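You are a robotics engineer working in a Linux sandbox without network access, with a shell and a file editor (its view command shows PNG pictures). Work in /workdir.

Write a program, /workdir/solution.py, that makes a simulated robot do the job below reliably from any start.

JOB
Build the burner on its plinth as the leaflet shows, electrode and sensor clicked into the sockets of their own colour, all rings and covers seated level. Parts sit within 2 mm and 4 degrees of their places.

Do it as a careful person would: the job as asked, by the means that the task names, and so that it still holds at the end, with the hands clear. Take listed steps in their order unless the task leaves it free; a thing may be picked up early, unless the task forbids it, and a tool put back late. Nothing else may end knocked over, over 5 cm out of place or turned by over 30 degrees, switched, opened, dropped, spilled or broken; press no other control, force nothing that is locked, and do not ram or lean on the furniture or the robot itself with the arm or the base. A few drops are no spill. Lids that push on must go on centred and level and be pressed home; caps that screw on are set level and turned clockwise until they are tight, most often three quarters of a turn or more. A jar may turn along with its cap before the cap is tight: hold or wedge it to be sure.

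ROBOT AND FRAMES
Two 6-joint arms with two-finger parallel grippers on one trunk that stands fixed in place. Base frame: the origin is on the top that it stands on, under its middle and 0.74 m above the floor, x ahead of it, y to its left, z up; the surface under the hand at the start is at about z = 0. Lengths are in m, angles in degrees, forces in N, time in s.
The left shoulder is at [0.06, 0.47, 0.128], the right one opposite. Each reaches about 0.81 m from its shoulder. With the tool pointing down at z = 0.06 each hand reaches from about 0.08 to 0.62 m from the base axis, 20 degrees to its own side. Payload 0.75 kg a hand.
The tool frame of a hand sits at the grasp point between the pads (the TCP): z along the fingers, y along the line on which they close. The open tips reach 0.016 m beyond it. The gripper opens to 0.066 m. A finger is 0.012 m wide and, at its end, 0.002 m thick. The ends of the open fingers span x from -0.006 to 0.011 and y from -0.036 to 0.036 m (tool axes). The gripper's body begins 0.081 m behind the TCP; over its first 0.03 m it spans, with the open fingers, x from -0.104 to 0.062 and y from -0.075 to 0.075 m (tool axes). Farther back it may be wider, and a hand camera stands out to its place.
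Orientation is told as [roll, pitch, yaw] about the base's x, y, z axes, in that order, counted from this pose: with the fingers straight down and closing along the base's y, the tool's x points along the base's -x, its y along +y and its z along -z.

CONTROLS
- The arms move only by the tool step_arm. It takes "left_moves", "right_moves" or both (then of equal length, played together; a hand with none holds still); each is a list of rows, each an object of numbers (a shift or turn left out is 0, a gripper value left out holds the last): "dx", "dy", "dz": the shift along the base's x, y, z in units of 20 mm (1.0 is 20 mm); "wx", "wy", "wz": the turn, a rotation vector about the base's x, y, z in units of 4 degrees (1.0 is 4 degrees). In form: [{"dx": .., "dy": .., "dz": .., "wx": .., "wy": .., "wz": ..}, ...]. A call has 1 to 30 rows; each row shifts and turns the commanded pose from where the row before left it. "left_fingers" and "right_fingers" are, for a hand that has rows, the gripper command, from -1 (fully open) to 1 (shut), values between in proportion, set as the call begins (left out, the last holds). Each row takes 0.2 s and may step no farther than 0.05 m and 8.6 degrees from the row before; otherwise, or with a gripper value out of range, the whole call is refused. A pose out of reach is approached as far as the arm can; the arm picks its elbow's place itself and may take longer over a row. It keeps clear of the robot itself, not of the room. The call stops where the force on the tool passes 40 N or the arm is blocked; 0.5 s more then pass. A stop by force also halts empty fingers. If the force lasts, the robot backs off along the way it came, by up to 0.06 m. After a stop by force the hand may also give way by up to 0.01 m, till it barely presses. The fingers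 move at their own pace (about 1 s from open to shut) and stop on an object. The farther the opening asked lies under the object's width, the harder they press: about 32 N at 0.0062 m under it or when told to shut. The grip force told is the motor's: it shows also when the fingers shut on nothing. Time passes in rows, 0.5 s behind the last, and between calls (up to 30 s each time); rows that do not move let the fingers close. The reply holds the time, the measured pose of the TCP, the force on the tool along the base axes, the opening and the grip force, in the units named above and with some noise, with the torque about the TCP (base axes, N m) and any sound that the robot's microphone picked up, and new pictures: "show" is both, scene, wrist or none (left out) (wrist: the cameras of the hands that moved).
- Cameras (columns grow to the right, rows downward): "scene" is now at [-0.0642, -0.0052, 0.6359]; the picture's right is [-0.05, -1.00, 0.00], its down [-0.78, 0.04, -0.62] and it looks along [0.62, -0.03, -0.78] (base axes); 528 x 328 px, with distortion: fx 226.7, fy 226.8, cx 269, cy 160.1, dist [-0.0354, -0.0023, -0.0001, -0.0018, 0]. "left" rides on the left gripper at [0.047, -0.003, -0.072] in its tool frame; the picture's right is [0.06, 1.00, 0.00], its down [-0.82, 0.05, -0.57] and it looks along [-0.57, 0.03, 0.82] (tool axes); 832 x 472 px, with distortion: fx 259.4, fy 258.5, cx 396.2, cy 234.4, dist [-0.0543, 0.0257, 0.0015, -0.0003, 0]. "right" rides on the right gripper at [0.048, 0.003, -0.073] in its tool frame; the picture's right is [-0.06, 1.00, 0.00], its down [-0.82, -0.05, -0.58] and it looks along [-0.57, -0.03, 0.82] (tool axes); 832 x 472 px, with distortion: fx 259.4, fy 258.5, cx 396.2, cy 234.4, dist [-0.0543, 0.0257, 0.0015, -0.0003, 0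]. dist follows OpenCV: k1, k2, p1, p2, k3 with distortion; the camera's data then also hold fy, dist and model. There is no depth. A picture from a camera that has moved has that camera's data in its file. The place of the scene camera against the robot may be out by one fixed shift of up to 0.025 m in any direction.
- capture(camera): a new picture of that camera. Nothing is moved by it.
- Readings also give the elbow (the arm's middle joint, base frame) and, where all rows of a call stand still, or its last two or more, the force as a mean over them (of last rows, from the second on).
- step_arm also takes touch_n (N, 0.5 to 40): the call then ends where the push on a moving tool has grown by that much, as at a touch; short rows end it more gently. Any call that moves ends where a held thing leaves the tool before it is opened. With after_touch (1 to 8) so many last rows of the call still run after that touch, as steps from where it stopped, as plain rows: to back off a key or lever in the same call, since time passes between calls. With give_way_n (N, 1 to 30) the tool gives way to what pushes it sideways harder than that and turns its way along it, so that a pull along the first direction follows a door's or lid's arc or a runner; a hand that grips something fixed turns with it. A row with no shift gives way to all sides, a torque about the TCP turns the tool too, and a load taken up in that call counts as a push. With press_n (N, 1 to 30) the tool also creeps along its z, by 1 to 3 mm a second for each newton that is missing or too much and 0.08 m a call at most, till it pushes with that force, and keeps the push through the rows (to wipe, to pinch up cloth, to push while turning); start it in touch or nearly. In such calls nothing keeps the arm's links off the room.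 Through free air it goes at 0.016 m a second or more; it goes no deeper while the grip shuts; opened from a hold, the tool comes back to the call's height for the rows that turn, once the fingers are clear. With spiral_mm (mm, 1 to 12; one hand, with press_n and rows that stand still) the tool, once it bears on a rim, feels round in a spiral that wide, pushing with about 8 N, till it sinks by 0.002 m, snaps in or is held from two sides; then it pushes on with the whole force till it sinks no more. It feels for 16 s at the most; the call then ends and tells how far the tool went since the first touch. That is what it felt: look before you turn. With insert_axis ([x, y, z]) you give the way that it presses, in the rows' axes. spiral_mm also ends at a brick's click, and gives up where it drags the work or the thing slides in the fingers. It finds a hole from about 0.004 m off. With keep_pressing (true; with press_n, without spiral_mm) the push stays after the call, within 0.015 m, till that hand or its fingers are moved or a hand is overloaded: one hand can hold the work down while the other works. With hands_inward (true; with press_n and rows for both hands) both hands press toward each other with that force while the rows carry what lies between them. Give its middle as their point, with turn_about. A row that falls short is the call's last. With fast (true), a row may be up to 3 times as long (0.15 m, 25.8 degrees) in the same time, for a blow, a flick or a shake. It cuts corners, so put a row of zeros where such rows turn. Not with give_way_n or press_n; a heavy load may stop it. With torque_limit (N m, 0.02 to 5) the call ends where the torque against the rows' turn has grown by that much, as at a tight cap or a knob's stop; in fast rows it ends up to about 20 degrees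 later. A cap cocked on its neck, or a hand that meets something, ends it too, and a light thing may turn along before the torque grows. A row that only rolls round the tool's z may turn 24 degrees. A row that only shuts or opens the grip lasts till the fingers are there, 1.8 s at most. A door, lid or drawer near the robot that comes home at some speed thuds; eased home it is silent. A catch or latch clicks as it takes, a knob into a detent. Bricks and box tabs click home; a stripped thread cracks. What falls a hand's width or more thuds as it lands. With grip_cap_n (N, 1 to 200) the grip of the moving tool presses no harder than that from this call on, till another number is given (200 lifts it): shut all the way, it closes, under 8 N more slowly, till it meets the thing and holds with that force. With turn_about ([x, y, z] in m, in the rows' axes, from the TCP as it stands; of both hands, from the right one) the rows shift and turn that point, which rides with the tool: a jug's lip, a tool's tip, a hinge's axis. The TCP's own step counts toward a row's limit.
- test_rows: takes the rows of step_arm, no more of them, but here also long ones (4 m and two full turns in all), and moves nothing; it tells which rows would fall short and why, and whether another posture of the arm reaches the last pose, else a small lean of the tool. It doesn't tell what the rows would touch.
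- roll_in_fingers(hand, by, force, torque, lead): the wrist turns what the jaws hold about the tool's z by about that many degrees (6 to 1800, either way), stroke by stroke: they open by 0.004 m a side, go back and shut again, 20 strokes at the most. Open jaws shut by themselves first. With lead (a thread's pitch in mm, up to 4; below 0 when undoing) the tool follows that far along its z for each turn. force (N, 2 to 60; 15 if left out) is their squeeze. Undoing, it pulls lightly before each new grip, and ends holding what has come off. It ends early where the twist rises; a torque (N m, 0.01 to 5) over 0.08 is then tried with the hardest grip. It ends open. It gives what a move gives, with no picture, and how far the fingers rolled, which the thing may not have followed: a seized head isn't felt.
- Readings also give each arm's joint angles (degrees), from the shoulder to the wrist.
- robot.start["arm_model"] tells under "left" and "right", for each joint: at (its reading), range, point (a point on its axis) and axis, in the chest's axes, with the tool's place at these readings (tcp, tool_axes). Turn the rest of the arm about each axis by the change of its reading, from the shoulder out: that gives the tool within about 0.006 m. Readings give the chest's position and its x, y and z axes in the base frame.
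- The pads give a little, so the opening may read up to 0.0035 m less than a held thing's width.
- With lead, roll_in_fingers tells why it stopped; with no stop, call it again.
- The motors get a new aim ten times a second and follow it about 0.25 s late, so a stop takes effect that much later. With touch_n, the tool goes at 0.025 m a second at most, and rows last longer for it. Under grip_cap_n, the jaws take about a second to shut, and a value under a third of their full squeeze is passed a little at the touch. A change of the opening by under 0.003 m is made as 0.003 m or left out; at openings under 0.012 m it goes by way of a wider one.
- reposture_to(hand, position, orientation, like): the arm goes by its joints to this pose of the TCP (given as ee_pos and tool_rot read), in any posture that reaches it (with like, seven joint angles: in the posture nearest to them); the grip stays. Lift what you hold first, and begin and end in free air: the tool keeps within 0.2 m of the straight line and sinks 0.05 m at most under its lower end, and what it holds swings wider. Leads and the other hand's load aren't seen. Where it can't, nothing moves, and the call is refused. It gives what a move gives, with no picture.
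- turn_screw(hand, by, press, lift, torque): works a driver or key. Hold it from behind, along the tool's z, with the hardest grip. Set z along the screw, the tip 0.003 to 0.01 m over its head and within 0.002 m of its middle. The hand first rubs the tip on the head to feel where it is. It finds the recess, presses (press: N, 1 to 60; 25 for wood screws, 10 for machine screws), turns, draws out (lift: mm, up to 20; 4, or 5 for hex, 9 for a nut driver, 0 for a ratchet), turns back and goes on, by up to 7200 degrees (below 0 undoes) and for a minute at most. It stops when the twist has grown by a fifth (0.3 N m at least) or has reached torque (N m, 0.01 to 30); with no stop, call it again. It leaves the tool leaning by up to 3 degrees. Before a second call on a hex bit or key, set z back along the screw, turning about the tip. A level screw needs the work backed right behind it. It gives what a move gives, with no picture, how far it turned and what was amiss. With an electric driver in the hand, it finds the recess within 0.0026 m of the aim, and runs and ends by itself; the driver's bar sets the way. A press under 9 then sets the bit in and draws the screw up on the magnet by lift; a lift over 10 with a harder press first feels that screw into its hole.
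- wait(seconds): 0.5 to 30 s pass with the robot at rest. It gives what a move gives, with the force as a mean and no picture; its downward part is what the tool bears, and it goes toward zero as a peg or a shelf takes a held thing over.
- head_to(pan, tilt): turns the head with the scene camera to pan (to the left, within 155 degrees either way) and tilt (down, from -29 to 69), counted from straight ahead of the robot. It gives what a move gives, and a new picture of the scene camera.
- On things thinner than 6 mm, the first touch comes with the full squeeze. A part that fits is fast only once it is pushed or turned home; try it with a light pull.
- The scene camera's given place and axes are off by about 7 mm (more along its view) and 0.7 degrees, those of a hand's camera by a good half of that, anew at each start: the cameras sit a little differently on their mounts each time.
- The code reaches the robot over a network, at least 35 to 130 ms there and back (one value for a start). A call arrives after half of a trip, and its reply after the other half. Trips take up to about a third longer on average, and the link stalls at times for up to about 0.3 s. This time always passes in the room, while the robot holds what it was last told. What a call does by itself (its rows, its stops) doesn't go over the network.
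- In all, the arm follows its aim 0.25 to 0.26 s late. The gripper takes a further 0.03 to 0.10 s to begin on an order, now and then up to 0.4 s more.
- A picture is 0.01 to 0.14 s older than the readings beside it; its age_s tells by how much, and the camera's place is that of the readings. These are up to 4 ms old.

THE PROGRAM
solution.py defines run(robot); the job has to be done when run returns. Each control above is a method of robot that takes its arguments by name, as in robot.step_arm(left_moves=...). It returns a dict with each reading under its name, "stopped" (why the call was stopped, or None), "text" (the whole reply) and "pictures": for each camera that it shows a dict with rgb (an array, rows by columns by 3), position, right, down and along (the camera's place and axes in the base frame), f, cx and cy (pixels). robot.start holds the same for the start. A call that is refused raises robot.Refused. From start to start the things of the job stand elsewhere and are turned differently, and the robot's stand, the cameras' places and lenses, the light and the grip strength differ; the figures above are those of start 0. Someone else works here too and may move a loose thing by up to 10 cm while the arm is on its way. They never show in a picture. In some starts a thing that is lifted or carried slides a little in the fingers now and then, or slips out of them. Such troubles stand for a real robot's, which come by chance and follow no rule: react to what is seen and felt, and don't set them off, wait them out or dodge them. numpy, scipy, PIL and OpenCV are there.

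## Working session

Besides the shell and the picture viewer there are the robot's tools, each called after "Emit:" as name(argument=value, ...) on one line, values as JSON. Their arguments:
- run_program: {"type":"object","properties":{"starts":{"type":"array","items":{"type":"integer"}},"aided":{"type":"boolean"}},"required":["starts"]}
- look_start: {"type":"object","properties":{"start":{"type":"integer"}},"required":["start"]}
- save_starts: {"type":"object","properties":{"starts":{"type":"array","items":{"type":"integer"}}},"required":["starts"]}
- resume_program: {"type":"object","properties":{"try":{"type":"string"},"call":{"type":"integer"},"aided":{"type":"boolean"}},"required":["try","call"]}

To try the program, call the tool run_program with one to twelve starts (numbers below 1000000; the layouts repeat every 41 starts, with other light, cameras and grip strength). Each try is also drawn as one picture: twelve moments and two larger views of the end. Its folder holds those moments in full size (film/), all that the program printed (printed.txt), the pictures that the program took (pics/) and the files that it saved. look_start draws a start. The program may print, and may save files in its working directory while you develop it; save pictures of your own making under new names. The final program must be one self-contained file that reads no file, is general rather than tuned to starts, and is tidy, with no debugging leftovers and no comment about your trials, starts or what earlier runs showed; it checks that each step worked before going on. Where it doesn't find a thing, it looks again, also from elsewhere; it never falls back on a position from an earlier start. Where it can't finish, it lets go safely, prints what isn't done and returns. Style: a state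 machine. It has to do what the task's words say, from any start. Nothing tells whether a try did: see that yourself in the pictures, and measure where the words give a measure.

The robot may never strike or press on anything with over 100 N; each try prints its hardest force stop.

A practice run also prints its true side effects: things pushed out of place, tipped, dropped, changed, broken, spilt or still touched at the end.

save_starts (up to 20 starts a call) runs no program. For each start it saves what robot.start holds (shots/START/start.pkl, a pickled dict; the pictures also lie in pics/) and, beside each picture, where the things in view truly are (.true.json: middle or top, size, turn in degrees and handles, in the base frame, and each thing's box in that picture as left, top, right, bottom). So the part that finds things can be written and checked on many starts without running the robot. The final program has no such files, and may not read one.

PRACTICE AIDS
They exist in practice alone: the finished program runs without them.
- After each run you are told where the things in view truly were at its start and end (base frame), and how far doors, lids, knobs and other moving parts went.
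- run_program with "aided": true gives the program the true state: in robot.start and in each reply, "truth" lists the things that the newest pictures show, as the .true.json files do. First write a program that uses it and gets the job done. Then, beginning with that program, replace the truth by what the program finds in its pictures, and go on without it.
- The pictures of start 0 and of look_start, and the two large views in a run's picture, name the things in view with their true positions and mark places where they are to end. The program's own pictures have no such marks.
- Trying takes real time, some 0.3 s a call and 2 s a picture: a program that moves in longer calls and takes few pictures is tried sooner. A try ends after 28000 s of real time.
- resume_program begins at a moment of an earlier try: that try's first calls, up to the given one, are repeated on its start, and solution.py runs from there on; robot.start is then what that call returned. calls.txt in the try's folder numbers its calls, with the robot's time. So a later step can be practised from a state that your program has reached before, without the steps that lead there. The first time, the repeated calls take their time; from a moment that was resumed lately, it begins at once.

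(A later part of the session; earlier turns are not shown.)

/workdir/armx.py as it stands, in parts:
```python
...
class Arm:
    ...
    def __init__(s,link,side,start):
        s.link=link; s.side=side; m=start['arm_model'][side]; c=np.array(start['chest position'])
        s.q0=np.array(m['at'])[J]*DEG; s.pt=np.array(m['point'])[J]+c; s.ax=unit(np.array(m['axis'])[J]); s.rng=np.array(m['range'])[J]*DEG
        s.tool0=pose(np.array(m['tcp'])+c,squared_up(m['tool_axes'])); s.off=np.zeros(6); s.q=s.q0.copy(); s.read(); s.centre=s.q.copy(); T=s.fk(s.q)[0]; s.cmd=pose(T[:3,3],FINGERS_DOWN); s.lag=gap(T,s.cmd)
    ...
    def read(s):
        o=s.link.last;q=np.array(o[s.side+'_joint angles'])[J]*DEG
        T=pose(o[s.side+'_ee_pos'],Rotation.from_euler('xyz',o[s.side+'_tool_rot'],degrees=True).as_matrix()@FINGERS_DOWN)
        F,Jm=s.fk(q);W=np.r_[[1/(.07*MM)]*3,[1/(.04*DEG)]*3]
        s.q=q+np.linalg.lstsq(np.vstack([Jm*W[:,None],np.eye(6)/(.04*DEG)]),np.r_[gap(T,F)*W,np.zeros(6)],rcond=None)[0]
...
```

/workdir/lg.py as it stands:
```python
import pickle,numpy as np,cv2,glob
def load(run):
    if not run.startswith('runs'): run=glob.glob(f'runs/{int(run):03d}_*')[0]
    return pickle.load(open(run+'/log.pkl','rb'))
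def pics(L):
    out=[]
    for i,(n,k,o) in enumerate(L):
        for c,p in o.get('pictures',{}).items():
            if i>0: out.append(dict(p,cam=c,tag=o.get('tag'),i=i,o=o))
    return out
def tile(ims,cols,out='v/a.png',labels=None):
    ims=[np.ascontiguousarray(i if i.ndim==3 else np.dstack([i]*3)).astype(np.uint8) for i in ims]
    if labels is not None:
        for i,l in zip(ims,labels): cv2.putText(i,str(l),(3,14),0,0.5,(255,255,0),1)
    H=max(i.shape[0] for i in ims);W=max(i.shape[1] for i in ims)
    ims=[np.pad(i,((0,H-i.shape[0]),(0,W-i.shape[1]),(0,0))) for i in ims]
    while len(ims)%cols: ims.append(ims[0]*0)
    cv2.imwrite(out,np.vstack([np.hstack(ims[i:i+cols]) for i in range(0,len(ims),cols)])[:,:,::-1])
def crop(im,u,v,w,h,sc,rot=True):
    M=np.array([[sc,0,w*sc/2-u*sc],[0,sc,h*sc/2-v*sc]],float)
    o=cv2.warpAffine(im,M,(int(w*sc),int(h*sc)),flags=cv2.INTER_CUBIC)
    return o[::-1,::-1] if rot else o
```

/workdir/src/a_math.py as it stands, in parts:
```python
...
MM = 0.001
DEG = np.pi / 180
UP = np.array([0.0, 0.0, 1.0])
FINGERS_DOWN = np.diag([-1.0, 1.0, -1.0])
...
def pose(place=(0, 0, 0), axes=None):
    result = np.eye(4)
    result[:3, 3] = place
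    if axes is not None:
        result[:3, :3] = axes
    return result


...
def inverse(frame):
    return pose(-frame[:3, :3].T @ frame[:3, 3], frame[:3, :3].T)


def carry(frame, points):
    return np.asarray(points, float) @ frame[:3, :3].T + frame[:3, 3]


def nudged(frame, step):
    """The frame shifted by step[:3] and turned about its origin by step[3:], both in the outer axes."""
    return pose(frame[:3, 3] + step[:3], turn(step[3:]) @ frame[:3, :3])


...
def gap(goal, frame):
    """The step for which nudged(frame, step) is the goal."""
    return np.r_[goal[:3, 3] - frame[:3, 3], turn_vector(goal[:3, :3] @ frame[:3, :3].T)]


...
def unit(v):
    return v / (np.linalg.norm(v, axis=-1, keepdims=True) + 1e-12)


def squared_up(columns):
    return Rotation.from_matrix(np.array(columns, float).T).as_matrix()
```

View /workdir/v/a.png

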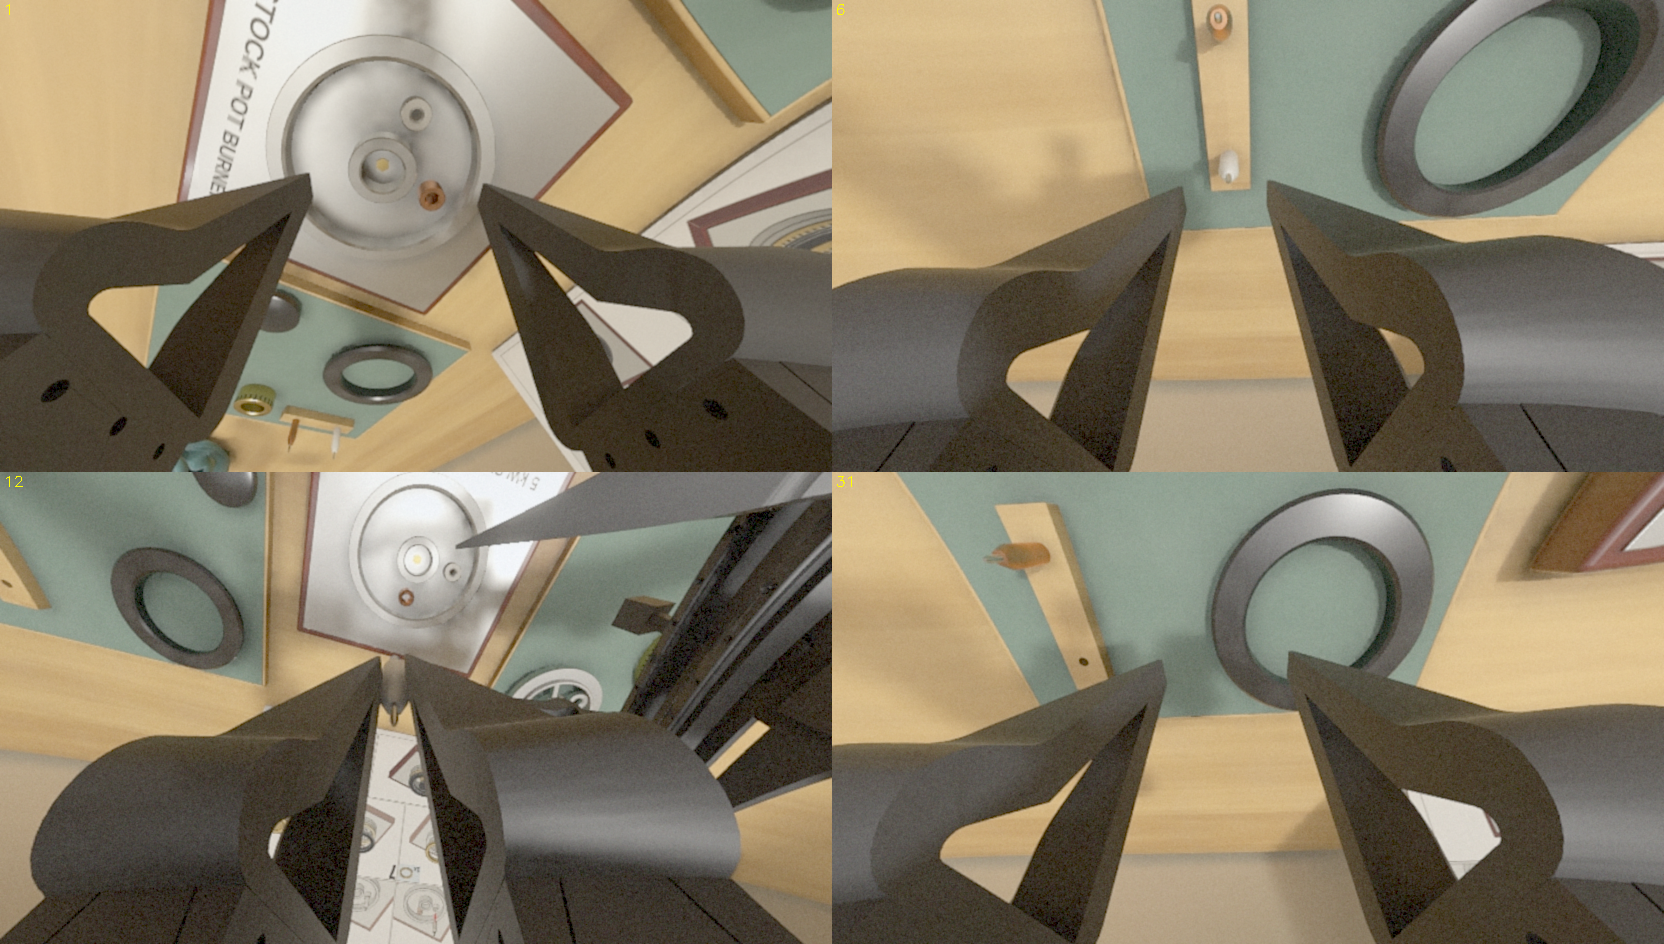

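```bash
cd /workdir && python -c "
from lg import *
P=pics(load('11'));Q=pics(load('7'))
g=lambda im:(255*(im/255.)**.6).astype(np.uint8)
tile([Q[i]['rgb'][::-1,::-1][200:,150:700] for i in (24,25,26)]+[g(crop(P[10]['rgb'],423,125,69,34*2,4)),g(crop(P[26]['rgb'],423,138,137,68,4)),g(crop(P[18]['rgb'],423,160,137,68,4)),g(crop(P[35]['rgb'],470,115,137,68,4)),g(crop(P[36]['rgb'],440,210,137,68,4)),g(crop(P[43]['rgb'],408,170,183,90,3)),g(crop(P[51]['rgb'],460,115,137,68,4)),g(crop(P[52]['rgb'],440,220,137,68,4)),g(crop(P[19]['rgb'],423,245,137,68,4))],3)
"
```

```text
(no output)
```

View /workdir/v/a.png

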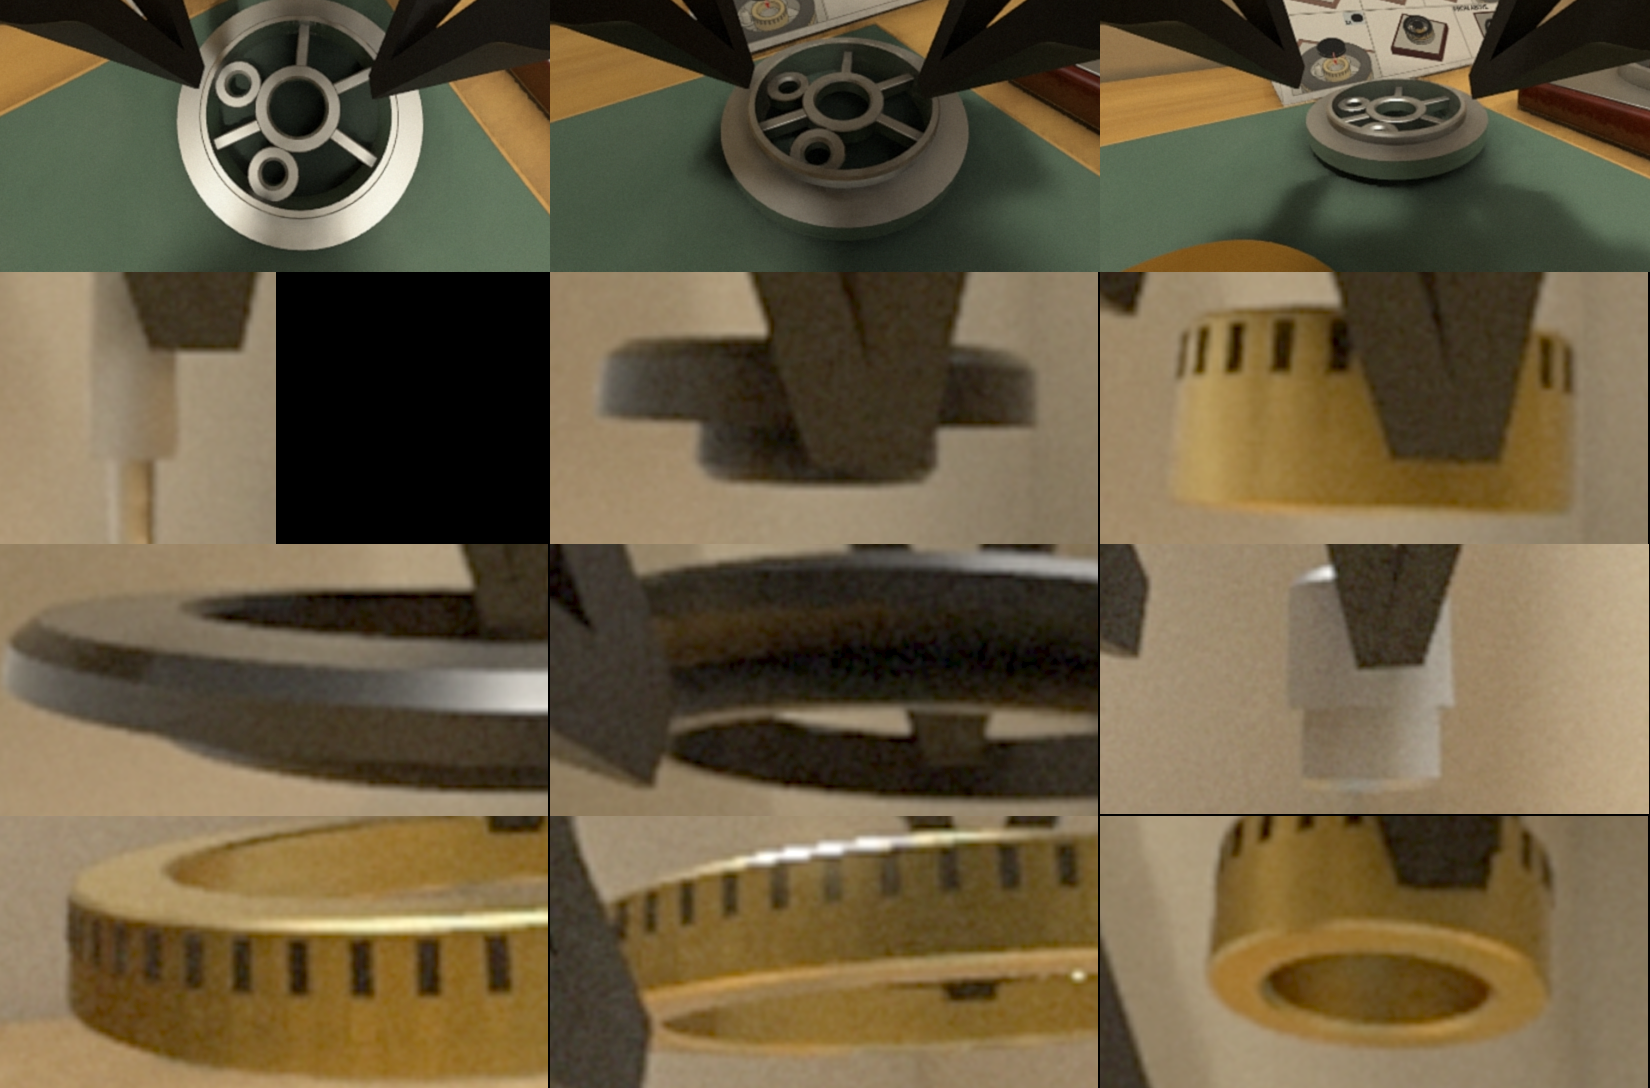

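```bash
cd /workdir && cat > src/b_shape.py <<'EOF'

# ---------------------------------------------------------------- shapes

class Shape:
    """Turned bodies and straight edges, given in mm in a thing's own frame (z up from its foot).

    A body is ((x, y), corners): the place of its axis and the (radius, height) corners of its section.
    """

    def __init__(self, bodies=(), lines=()):
        points, tangents, faces = [], [], []
        for axis, corners in bodies:
            for (radius, height), following in zip(corners, corners[1:]):
                faces.append((*axis, radius, height, *following))
            for radius, height in set(corners):
                if radius > 0:
                    angle = np.linspace(0, 2 * np.pi, 14 + int(1.4 * radius), endpoint=False)
                    outward = np.c_[np.cos(angle), np.sin(angle), 0 * angle]
                    points.append(outward * radius + (*axis, height))
                    tangents.append(np.cross(UP, outward))
        for start, end in np.array(lines, float):
            count = max(6, int(np.linalg.norm(end - start) / 4))
            points.append(start + np.outer((np.arange(count) + 0.5) / count, end - start))
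            tangents.append(np.tile(unit(end - start), (count, 1)))
        self.points = np.vstack(points) * MM
        self.tangents = np.vstack(tangents)
        self.faces = np.array(faces, float).reshape(-1, 6) * MM

    def flanks(self, eye):
        """Points along the contours of the outer walls, as seen from the eye."""
        found = [np.zeros((0, 3))]
        for x, y, radius, low, upper_radius, high in self.faces:
            distance = np.hypot(eye[0] - x, eye[1] - y)
            if radius == upper_radius and high - low > 4 * MM and distance > 1.2 * radius:
                heights = np.arange(low + MM, high - MM / 2, 1.5 * MM)
                for side in (-1, 1):
                    angle = np.arctan2(eye[1] - y, eye[0] - x) + side * np.arccos(radius / distance)
                    found.append(np.outer(heights, UP) + (x + radius * np.cos(angle), y + radius * np.sin(angle), 0))
        return np.vstack(found)

    def hides(self, points, eye):
        """Which of the points lie behind one of the faces, as seen from the eye."""
        way = unit(eye - points)
        x, y, r0, z0, r1, z1 = self.faces.T
        px, py, pz = points[:, :1] - x, points[:, 1:2] - y, points[:, 2:] - z0
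        wx, wy, wz = way[:, :1], way[:, 1:2], way[:, 2:] + 1e-9
        rise = np.where(z1 == z0, 1e-6, z1 - z0)
        slope = (r1 - r0) / rise
        radius, growth = r0 + slope * pz, slope * wz
        a = wx * wx + wy * wy - growth * growth
        b = px * wx + py * wy - radius * growth
        square = b * b - a * (px * px + py * py - radius * radius)
        hidden = np.zeros(len(points), bool)
        for sign in (-1, 1):
            distance = (sign * np.sqrt(np.abs(square)) - b) / a
            share = (pz + distance * wz) / rise
            hidden |= ((square > 0) & (distance > 0.5 * MM) & (share >= 0) & (share <= 1)).any(1)
        return hidden

    def outline(self, eye):
        """The edge points that can be seen from the eye, with their tangents."""
        flanks = self.flanks(eye)
        points = np.vstack([self.points, flanks])
        tangents = np.vstack([self.tangents, np.tile(UP, (len(flanks), 1))])
        shown = ~self.hides(points, eye)
        return points[shown], tangents[shown]

EOF
cat > src/d_view.py <<'EOF'

# ---------------------------------------------------------------- pictures

class View:
    """A picture, its lens and the camera's frame (x right, y down, z ahead)."""

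    def __init__(self, picture):
        self.image = cv2.GaussianBlur(np.asarray(picture['rgb'], np.float32), (0, 0), 0.5)
        self.focus = np.array([picture['f'], picture.get('fy', picture['f'])])
        self.middle = np.array([picture['cx'], picture['cy']])
        self.distortion = picture.get('dist', [0.0] * 5)
        self.frame = pose(picture['position'], squared_up([picture[name] for name in ('right', 'down', 'along')]))
        self.open = np.zeros(self.image.shape[:2], np.uint8)
        self.open[4:-4, 4:-4] = 1
        self.grain = float(np.median(np.linalg.norm(np.diff(self.image[::4], axis=1), axis=2)))
        self.hiders = []
        self._slants = None

    def pixels(self, points):
        """Pixels of points in the base frame; points outside the lens's cone come out far off the picture."""
        local = (points - self.frame[:3, 3]) @ self.frame[:3, :3]
        depth = np.maximum(local[..., 2], 1e-3)
        x, y = local[..., 0] / depth, local[..., 1] / depth
        k1, k2, p1, p2, k3 = self.distortion
        r2 = x * x + y * y
        scale = 1 + r2 * (k1 + r2 * (k2 + r2 * k3))
        plane = np.stack([x * scale + 2 * p1 * x * y + p2 * (r2 + 2 * x * x),
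                          y * scale + 2 * p2 * x * y + p1 * (r2 + 2 * y * y)], -1)
        return np.where((r2 < 4)[..., None], plane * self.focus + self.middle, -1e3)

    def edge_pixels(self, points, tangents):
        """Pixels of edge points, the edges' normals in the picture, and how long a metre of edge looks."""
        pixels = self.pixels(points)
        along = (self.pixels(points + 1e-4 * tangents) - pixels) / 1e-4
        return pixels, unit(along)[..., ::-1] * (1, -1), np.linalg.norm(along, axis=-1)

    def shows(self, pixels):
        columns = np.clip(np.round(pixels[..., 0]), 0, self.open.shape[1] - 1).astype(int)
        rows = np.clip(np.round(pixels[..., 1]), 0, self.open.shape[0] - 1).astype(int)
        return self.open[rows, columns] > 0

    def outline(self, shape, frame):
        """The shape's edge points and tangents that this picture shows, in the shape's frame."""
        eye = self.frame[:3, 3]
        points, tangents = shape.outline(carry(inverse(frame), eye))
        placed = carry(frame, points)
        shown = self.shows(self.pixels(placed))
        for hider, place in self.hiders:
            shown &= ~hider.hides(carry(inverse(place), placed), carry(inverse(place), eye))
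        return points[shown], tangents[shown]

    def slants(self):
        """For each pixel the doubled angle of its edge as a vector, of length 0 (no edge) to 1 (a clear one)."""
        if self._slants is None:
            self._slants = edge_slants(self.image, self.grain) * self.open[..., None]
        return self._slants

    def nearest_edges(self, pixels, normals, reach):
        """How far along each normal the nearest edge lies (px), and how clear it is (0 to 1)."""
        steps = np.arange(-reach - 1, reach + 1.01, 0.25)
        tangents = normals[:, ::-1] * (-1, 1)
        across = pixels[:, None] + normals[:, None] * steps[:, None]
        profile = sum(sample(self.image, across + k * tangents[:, None], cv2.INTER_CUBIC)
                      for k in (-1.5, -0.5, 0.5, 1.5)) / 4
        slope = np.linalg.norm(profile[:, 4:] - profile[:, :-4], axis=2)
        before, here, after = slope[:, :-2], slope[:, 1:-1], slope[:, 2:]
        steps = steps[3:-3]
        peaks = np.where((here > after) & (here >= before), np.maximum(here - 1.2 * self.grain - 0.5, 0), 0)
        best = np.arange(len(pixels)), np.argmax(np.sqrt(peaks) * np.exp(-0.5 * (steps / reach) ** 2), axis=1)
        bend = before[best] - 2 * here[best] + after[best] - 1e-9
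        offsets = steps[best[1]] + 0.25 * np.clip(0.5 * (before[best] - after[best]) / bend, -1, 1)
        return offsets, peaks[best] / (peaks[best] + 4)


def sample(image, pixels, method=cv2.INTER_LINEAR):
    return cv2.remap(image, pixels.astype(np.float32), None, method, borderMode=cv2.BORDER_CONSTANT)


def edge_slants(image, grain):
    smooth = cv2.GaussianBlur(image, (0, 0), 0.8)
    gx, gy = cv2.Sobel(smooth, cv2.CV_32F, 1, 0) / 8, cv2.Sobel(smooth, cv2.CV_32F, 0, 1) / 8
    xx, yy, xy = (gx * gx).sum(2), (gy * gy).sum(2), (gx * gy).sum(2)
    return np.dstack([xx - yy, 2 * xy]) / (xx + yy + (2 + grain) ** 2)[..., None]


# ---------------------------------------------------------------- fitting shapes to pictures

class Sighting:
    """Where a shape was found, how well that is known, and how much of its outline was met by edges."""

    def __init__(self, frame, certainty, match, count):
        self.frame, self.certainty, self.match, self.count = frame, certainty, match, count


def edge_equations(shape, frame, view, reach):
    """For each outline point: its motion across its edge per step of the frame, the way to go, and a weight."""
    points, tangents = view.outline(shape, frame)
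    if not len(points):
        return np.zeros((0, 6)), np.zeros(0), np.zeros(0)
    points = carry(frame, points)
    pixels, normals, _ = view.edge_pixels(points, tangents @ frame[:3, :3].T)
    offsets, weights = view.nearest_edges(pixels, normals, reach)
    by_shift = np.stack([((view.pixels(points + 1e-5 * axis) - pixels) * normals).sum(1) / 1e-5
                         for axis in np.eye(3)], 1)
    return np.hstack([by_shift, np.cross(points - frame[:3, 3], by_shift)]), offsets, weights


def fit(shape, guess, views, spread, reaches=(4, 3, 2, 2, 1.5, 1.5)):
    """Draw the shape's outline onto the pictures' edges; spread is the guess's doubt along and about x, y, z."""
    frame, prior = guess, np.diag(np.asarray(spread, float) ** -2.0)
    for reach in reaches:
        rows, offsets, weights = (np.concatenate(column) for column in
                                  zip(*[edge_equations(shape, frame, view, reach) for view in views]))
        step = np.zeros(6)
        for width in (1.0, 0.6, 0.4, 0.3, 0.25):
            trust = weights / (1 + ((offsets - rows @ step) / (width * reach)) ** 2)
            certainty = (rows * trust[:, None]).T @ rows
            step = np.linalg.solve(certainty + prior, rows.T @ (trust * offsets) + prior @ gap(guess, frame))
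        frame = nudged(frame, step)
    met = weights * np.exp(-((offsets - rows @ step) / 0.7) ** 2)
    return Sighting(frame, certainty, met.sum() / max(len(met), 1), len(met))


def best_frames(shape, frames, views, keep=1, most_points=160):
    """The frames, out of many alike, at which the shape's outline runs along most edges."""
    frames = np.array(frames)
    scores = np.zeros(len(frames))
    for view in views:
        points, tangents = view.outline(shape, frames[len(frames) // 2])
        if len(points):
            some = np.linspace(0, len(points) - 1, min(most_points, len(points))).astype(int)
            axes = frames[:, :3, :3].transpose(0, 2, 1)
            pixels, normals, _ = view.edge_pixels(points[some] @ axes + frames[:, None, :3, 3], tangents[some] @ axes)
            slants = sample(view.slants(), pixels)
            nx, ny = normals[..., 0], normals[..., 1]
            scores += (slants[..., 0] * (nx * nx - ny * ny) + slants[..., 1] * 2 * nx * ny).sum(1)
    return frames[np.argsort(-scores)[:keep]]


def shift_grid(width, step, heights=(0.0,)):
    line = np.arange(-round(width / step), round(width / step) + 1) * step
    return np.array([(x, y, z) for x in line for y in line for z in heights])

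EOF
cat > dv.py <<'EOF'
# development helpers on top of the solution's sources
import glob,pickle,json,sys,time
for f in ('a_math','b_shape','c_parts','d_view'):
    if glob.glob(f'/workdir/src/{f}.py'): exec(open(f'/workdir/src/{f}.py').read())
from lg import load,pics,tile,crop
np.set_printoptions(precision=2,suppress=True,linewidth=170)
def toolT(s,h): return pose(s[h+'_ee_pos'],Rotation.from_euler('xyz',s[h+'_tool_rot'],degrees=True).as_matrix()@FINGERS_DOWN)
def draw(view,items,centre,w,h,sc,gam=.7,rot=True):
    u,v=view.pixels(np.array(centre,float)) if len(centre)==3 else centre
    im=np.ascontiguousarray((255*(crop(view.image,u,v,w,h,sc,False).clip(0,255)/255)**gam).astype(np.uint8))
    for shape,frame in items:
        for a in view.pixels(carry(frame,view.outline(shape,frame)[0])):
            cv2.circle(im,(int((a[0]-u+w/2)*sc*16),int((a[1]-v+h/2)*sc*16)),13,(0,255,255),-1,cv2.LINE_AA,4)
    return im[::-1,::-1] if rot else im
def fmt(g): return str(np.round(g[:3]/MM,1))+str(np.round(g[3:]/DEG,2))
EOF
cat > g_f.py <<'EOF'
from dv import *
from scipy.optimize import least_squares
# finger edge model: four points (mm) of the +y finger, y from its inner face
F0=np.array([[20,22,-22.],[11,1.5,16],[11,0,16],[-1,0,16],[-16,0,-45]])
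def fshape(F,op):
    L=[]
    for s in(1,-1):
        Q=(F+[0,op*500,0])*[1,s,1];L+=[(Q[0],Q[1]),(Q[2],Q[3]),(Q[3],Q[4])]
    return Shape(lines=L)
V=[]
for s in range(44):
    st=pickle.load(open(f'shots/{s}/start.pkl','rb'))
    for h in('left','right'):
        v=View(st['pictures'][h]);v.frame=inverse(toolT(st,h))@v.frame;v.op=st[h+'_opening'];v.key=(s,h);V.append(v)
P=pics(load('11'))
for i in(1,6,7,13,14,31,32,38,39,47,55,56,58):
    p=P[i];st=p['o']['state'];v=View(p);v.frame=inverse(toolT(st,p['cam']))@v.frame;v.op=st[p['cam']+'_opening'];v.key=(35,p['cam']);V.append(v)
if __name__=='__main__':
    for h in('left','right'):
        M=np.array([v.frame for v in V if v.key[1]==h]);print(h,M[:,:3,3].mean(0)*1000,M[:,:3,3].std(0)*1000,Rotation.from_matrix(M[:,:3,:3]).as_rotvec(degrees=True).std(0),np.std([v.focus for v in V],0),np.std([v.middle for v in V],0))
    tile([draw(v,[(fshape(F0,v.op),np.eye(4))],(400,260),520,300,1.05,rot=False) for v in V[:6]+V[-12:-9]],3)
EOF
python g_f.py
```

```text
left [ 47.7   -2.87 -74.  ] [0.29 0.19 0.38] [0.06 0.06 0.06] [0. 0.] [0. 0.]
right [ 47.61   2.77 -72.25] [0.33 0.32 0.33] [0.07 0.06 0.06] [0. 0.] [0. 0.]
```

View /workdir/v/a.png

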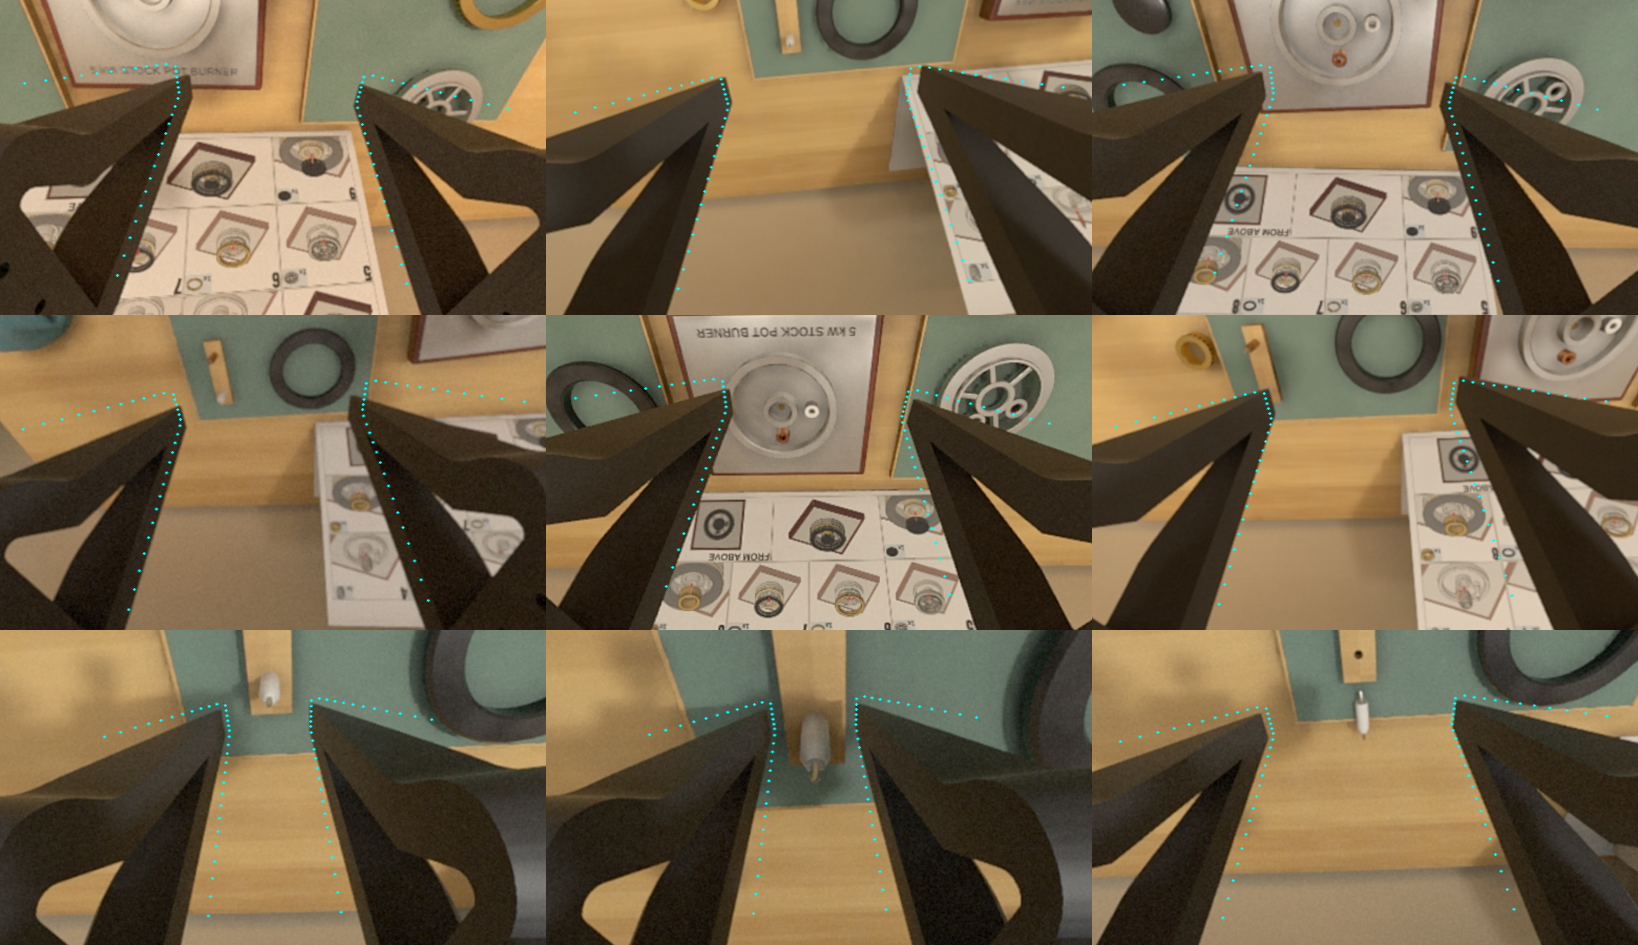

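```bash
cd /workdir && cat > g_f2.py <<'EOF'
from g_f import *
F=np.array([[15,22,-20.],[11,1.5,16],[11,0,16],[-1,0,16],[-15,0,-45]])
keys=sorted(set(v.key for v in V));G={k:[v for v in V if v.key==k] for k in keys};nom={id(v):v.frame for v in V}
grid=[pose(g) for g in shift_grid(.009,.0015,np.arange(-12,13,2)*MM)]
X={}
for k in keys:
    v=G[k][0];X[k]=best_frames(fshape(F,v.op),grid,[v])[0];v._slants=None
def lines(F,op):
    Ps=[];Ts=[]
    for s in(1,-1):
        Q=(F+[0,op*500,0])*[1,s,1]*MM
        for a,b,n in((0,1,14),(2,3,5),(3,4,16)):
            t=np.linspace(.15,.85,n) if n==5 else np.linspace(.04,.96,n);Ps.append(Q[a]+np.outer(t,Q[b]-Q[a]));Ts.append(np.tile(unit(Q[b]-Q[a]),(n,1)))
    return np.vstack(Ps),np.vstack(Ts)
def unpack(x): return np.array([[x[0],x[1],-20],[x[2],x[3],x[4]],[x[2],x[5],x[4]],[x[6],x[5],x[4]],[x[7],x[8],-45]])
x=np.array([15,22,11,1.5,16,0,-1,-15,0.]);sig=np.r_[[2.5*MM]*3,[.35*DEG]*3]
for reach in(12,9,6,4,3,2,2,1.5,1.5):
    N=9+6*len(keys);A=[];b=[];w=[]
    for j,k in enumerate(keys):
        for v in G[k]:
            Pt,Tn=lines(unpack(x),v.op);W=carry(X[k],Pt);px,n,_=v.edge_pixels(W,Tn@X[k][:3,:3].T);o,ww=v.nearest_edges(px,n,reach)
            R=np.zeros((len(W),N))
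            for i in range(9): R[:,i]=((v.pixels(carry(X[k],lines(unpack(x+np.eye(9)[i]*.01),v.op)[0]))-px)*n).sum(1)/.01
            for i in range(6): R[:,9+6*j+i]=((v.pixels(carry(nudged(X[k],np.eye(6)[i]*1e-5),Pt))-px)*n).sum(1)/1e-5
            A.append(R);b.append(o);w.append(ww)
    A=np.vstack(A);b=np.concatenate(b);w=np.concatenate(w);d=np.zeros(N)
    Pr=np.r_[[.01]*9,np.tile(sig**-2,len(keys))]*.3;p0=np.r_[np.zeros(9),np.concatenate([gap(np.eye(4),X[k]) for k in keys])]
    for wd in(1,.5,.3,.2):
        t=w/(1+((b-A@d)/(wd*reach))**2);d=np.linalg.solve((A*t[:,None]).T@A+np.diag(Pr),A.T@(t*b)+Pr*p0)
    x=x+d[:9]
    for j,k in enumerate(keys): X[k]=nudged(X[k],d[9+6*j:][:6])
    print(reach,x,np.median(np.abs(b-A@d)))
E=np.array([gap(X[k],np.eye(4)) for k in keys]);print(fmt(E.mean(0)),fmt(E.std(0)),fmt(np.abs(E).max(0)));print(fmt(gap(X[35,'right'],np.eye(4))),fmt(gap(X[35,'left'],np.eye(4))))
for h in('left','right'): print(h,fmt(np.mean([gap(X[k],np.eye(4)) for k in keys if k[1]==h],0)))
pickle.dump((unpack(x),X),open('fing.pkl','wb'))
tile([draw(v,[(fshape(unpack(x),v.op),X[v.key])],(400,240),400,240,1.4,rot=False) for v in V[:3]+V[-12:-9]],3)
EOF
python g_f2.py
```

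```text
12 [ 16.77  15.76   9.11   0.14  17.29   0.26  -1.61 -21.29   4.65] 0.1705804526914836
9 [ 16.16  16.85   8.62   1.36  16.85  -0.    -1.39 -22.35   5.42] 0.12901022437536797
6 [ 16.13  16.9    8.63   1.64  16.6   -0.09  -1.27 -22.67   5.62] 0.1141373257710926
4 [ 16.08  17.07   8.71   1.49  16.51  -0.11  -1.23 -22.96   5.79] 0.11283096175949024
3 [ 16.04  17.23   8.69   1.56  16.48  -0.12  -1.21 -23.05   5.84] 0.11135143235854922
2 [ 15.98  17.41   8.67   1.71  16.4   -0.15  -1.16 -23.08   5.85] 0.10691006649443405
2 [ 15.96  17.49   8.68   1.72  16.38  -0.15  -1.15 -23.08   5.86] 0.10638925822073143
1.5 [ 15.93  17.59   8.67   1.8   16.32  -0.17  -1.12 -23.08   5.85] 0.10505493668306784
1.5 [ 15.94  17.52   8.67   1.81  16.31  -0.17  -1.11 -23.05   5.84] 0.10486203070124855
[-0.  -0.6 -0. ][ 0.12  0.   -0.09] [3.8 2.9 4.9][0.23 0.22 0.38] [10.5  7.6 14.9][0.71 0.52 1.76]
[ 1.5 -0.9 -4.3][-0.14 -0.02 -0.6 ] [ 0.6 -0.3  1.8][0.02 0.18 0.09]
left [ 0.1 -0.9 -0.8][ 0.25  0.   -0.04]
right [-0.1 -0.2  0.7][-0.01  0.   -0.15]
```

View /workdir/v/a.png

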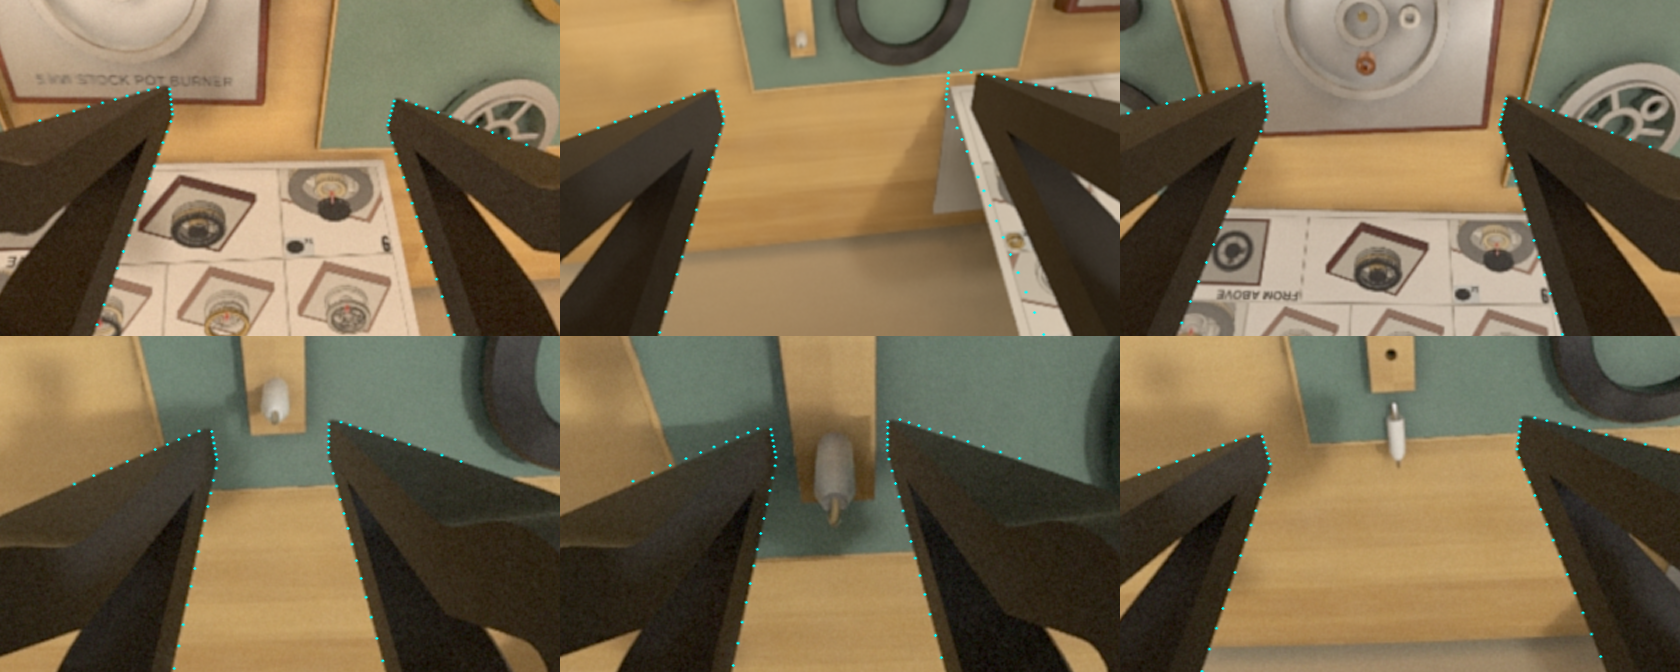

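```bash
cd /workdir && python - <<'EOF'
s=open('g_f2.py').read()
s=s.replace("F=np.array([[15,22,-20.],[11,1.5,16],[11,0,16],[-1,0,16],[-15,0,-45]])","F=pickle.load(open('fing.pkl','rb'))[0]")
s=s.replace("x=np.array([15,22,11,1.5,16,0,-1,-15,0.])","x=np.array([15.94,17.52,8.67,1.81,16.31,-0.17,-1.11,-23.05,5.84])")
s=s.replace("""    v=G[k][0];X[k]=best_frames(fshape(F,v.op),grid,[v])[0];v._slants=None
""","""    v=G[k][0];S=fshape(F,v.op);g=shift_grid(.012,.001,np.arange(-18,19,1.5)*MM);px,n,_=v.edge_pixels(S.points,S.tangents)
    n=n*np.where(S.points[:,1:2]>0,1,-1);px=v.pixels(S.points+g[:,None]);L=np.log(v.image.max(2)+10)
    sc=np.clip(sample(L,px+2.5*n)-sample(L,px-2.5*n),-.7,.7).sum(1);X[k]=pose(g[np.abs(sc).argmax()])
""")
s=s.replace("(12,9,6,4,3,2,2,1.5,1.5)","(4,3,2,2,1.5,1.5)")
open('g_f2.py','w').write(s)
EOF
python g_f2.py
```

```text
4 [ 16.1   16.87   9.03   1.59  15.33  -0.19  -0.79 -22.55   5.8 ] 0.10186689932632506
3 [ 16.08  16.93   8.98   1.64  15.45  -0.15  -0.86 -22.51   5.77] 0.09994485201677619
2 [ 16.08  16.95   9.     1.65  15.4   -0.16  -0.83 -22.53   5.78] 0.10323817268667501
2 [ 16.07  16.96   8.99   1.67  15.41  -0.16  -0.84 -22.53   5.78] 0.10165763753583708
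1.5 [ 16.06  17.     8.99   1.72  15.36  -0.18  -0.81 -22.54   5.79] 0.1018828000163846
1.5 [ 16.06  17.     8.99   1.71  15.37  -0.17  -0.82 -22.56   5.8 ] 0.1013150275421677
[ 0.  -0.3 -0. ][ 0.1   0.   -0.02] [4.1 2.6 4.7][0.23 0.22 0.26] [12.4  6.1 14. ][0.61 0.56 0.71]
[ 1.3 -0.9 -3.3][-0.16 -0.06 -0.63] [ 0.3 -0.3  2.7][0.03 0.14 0.1 ]
left [ 0.2 -0.5 -1.2][0.23 0.02 0.07]
right [-0.2 -0.1  1.2][-0.02 -0.02 -0.1 ]
```

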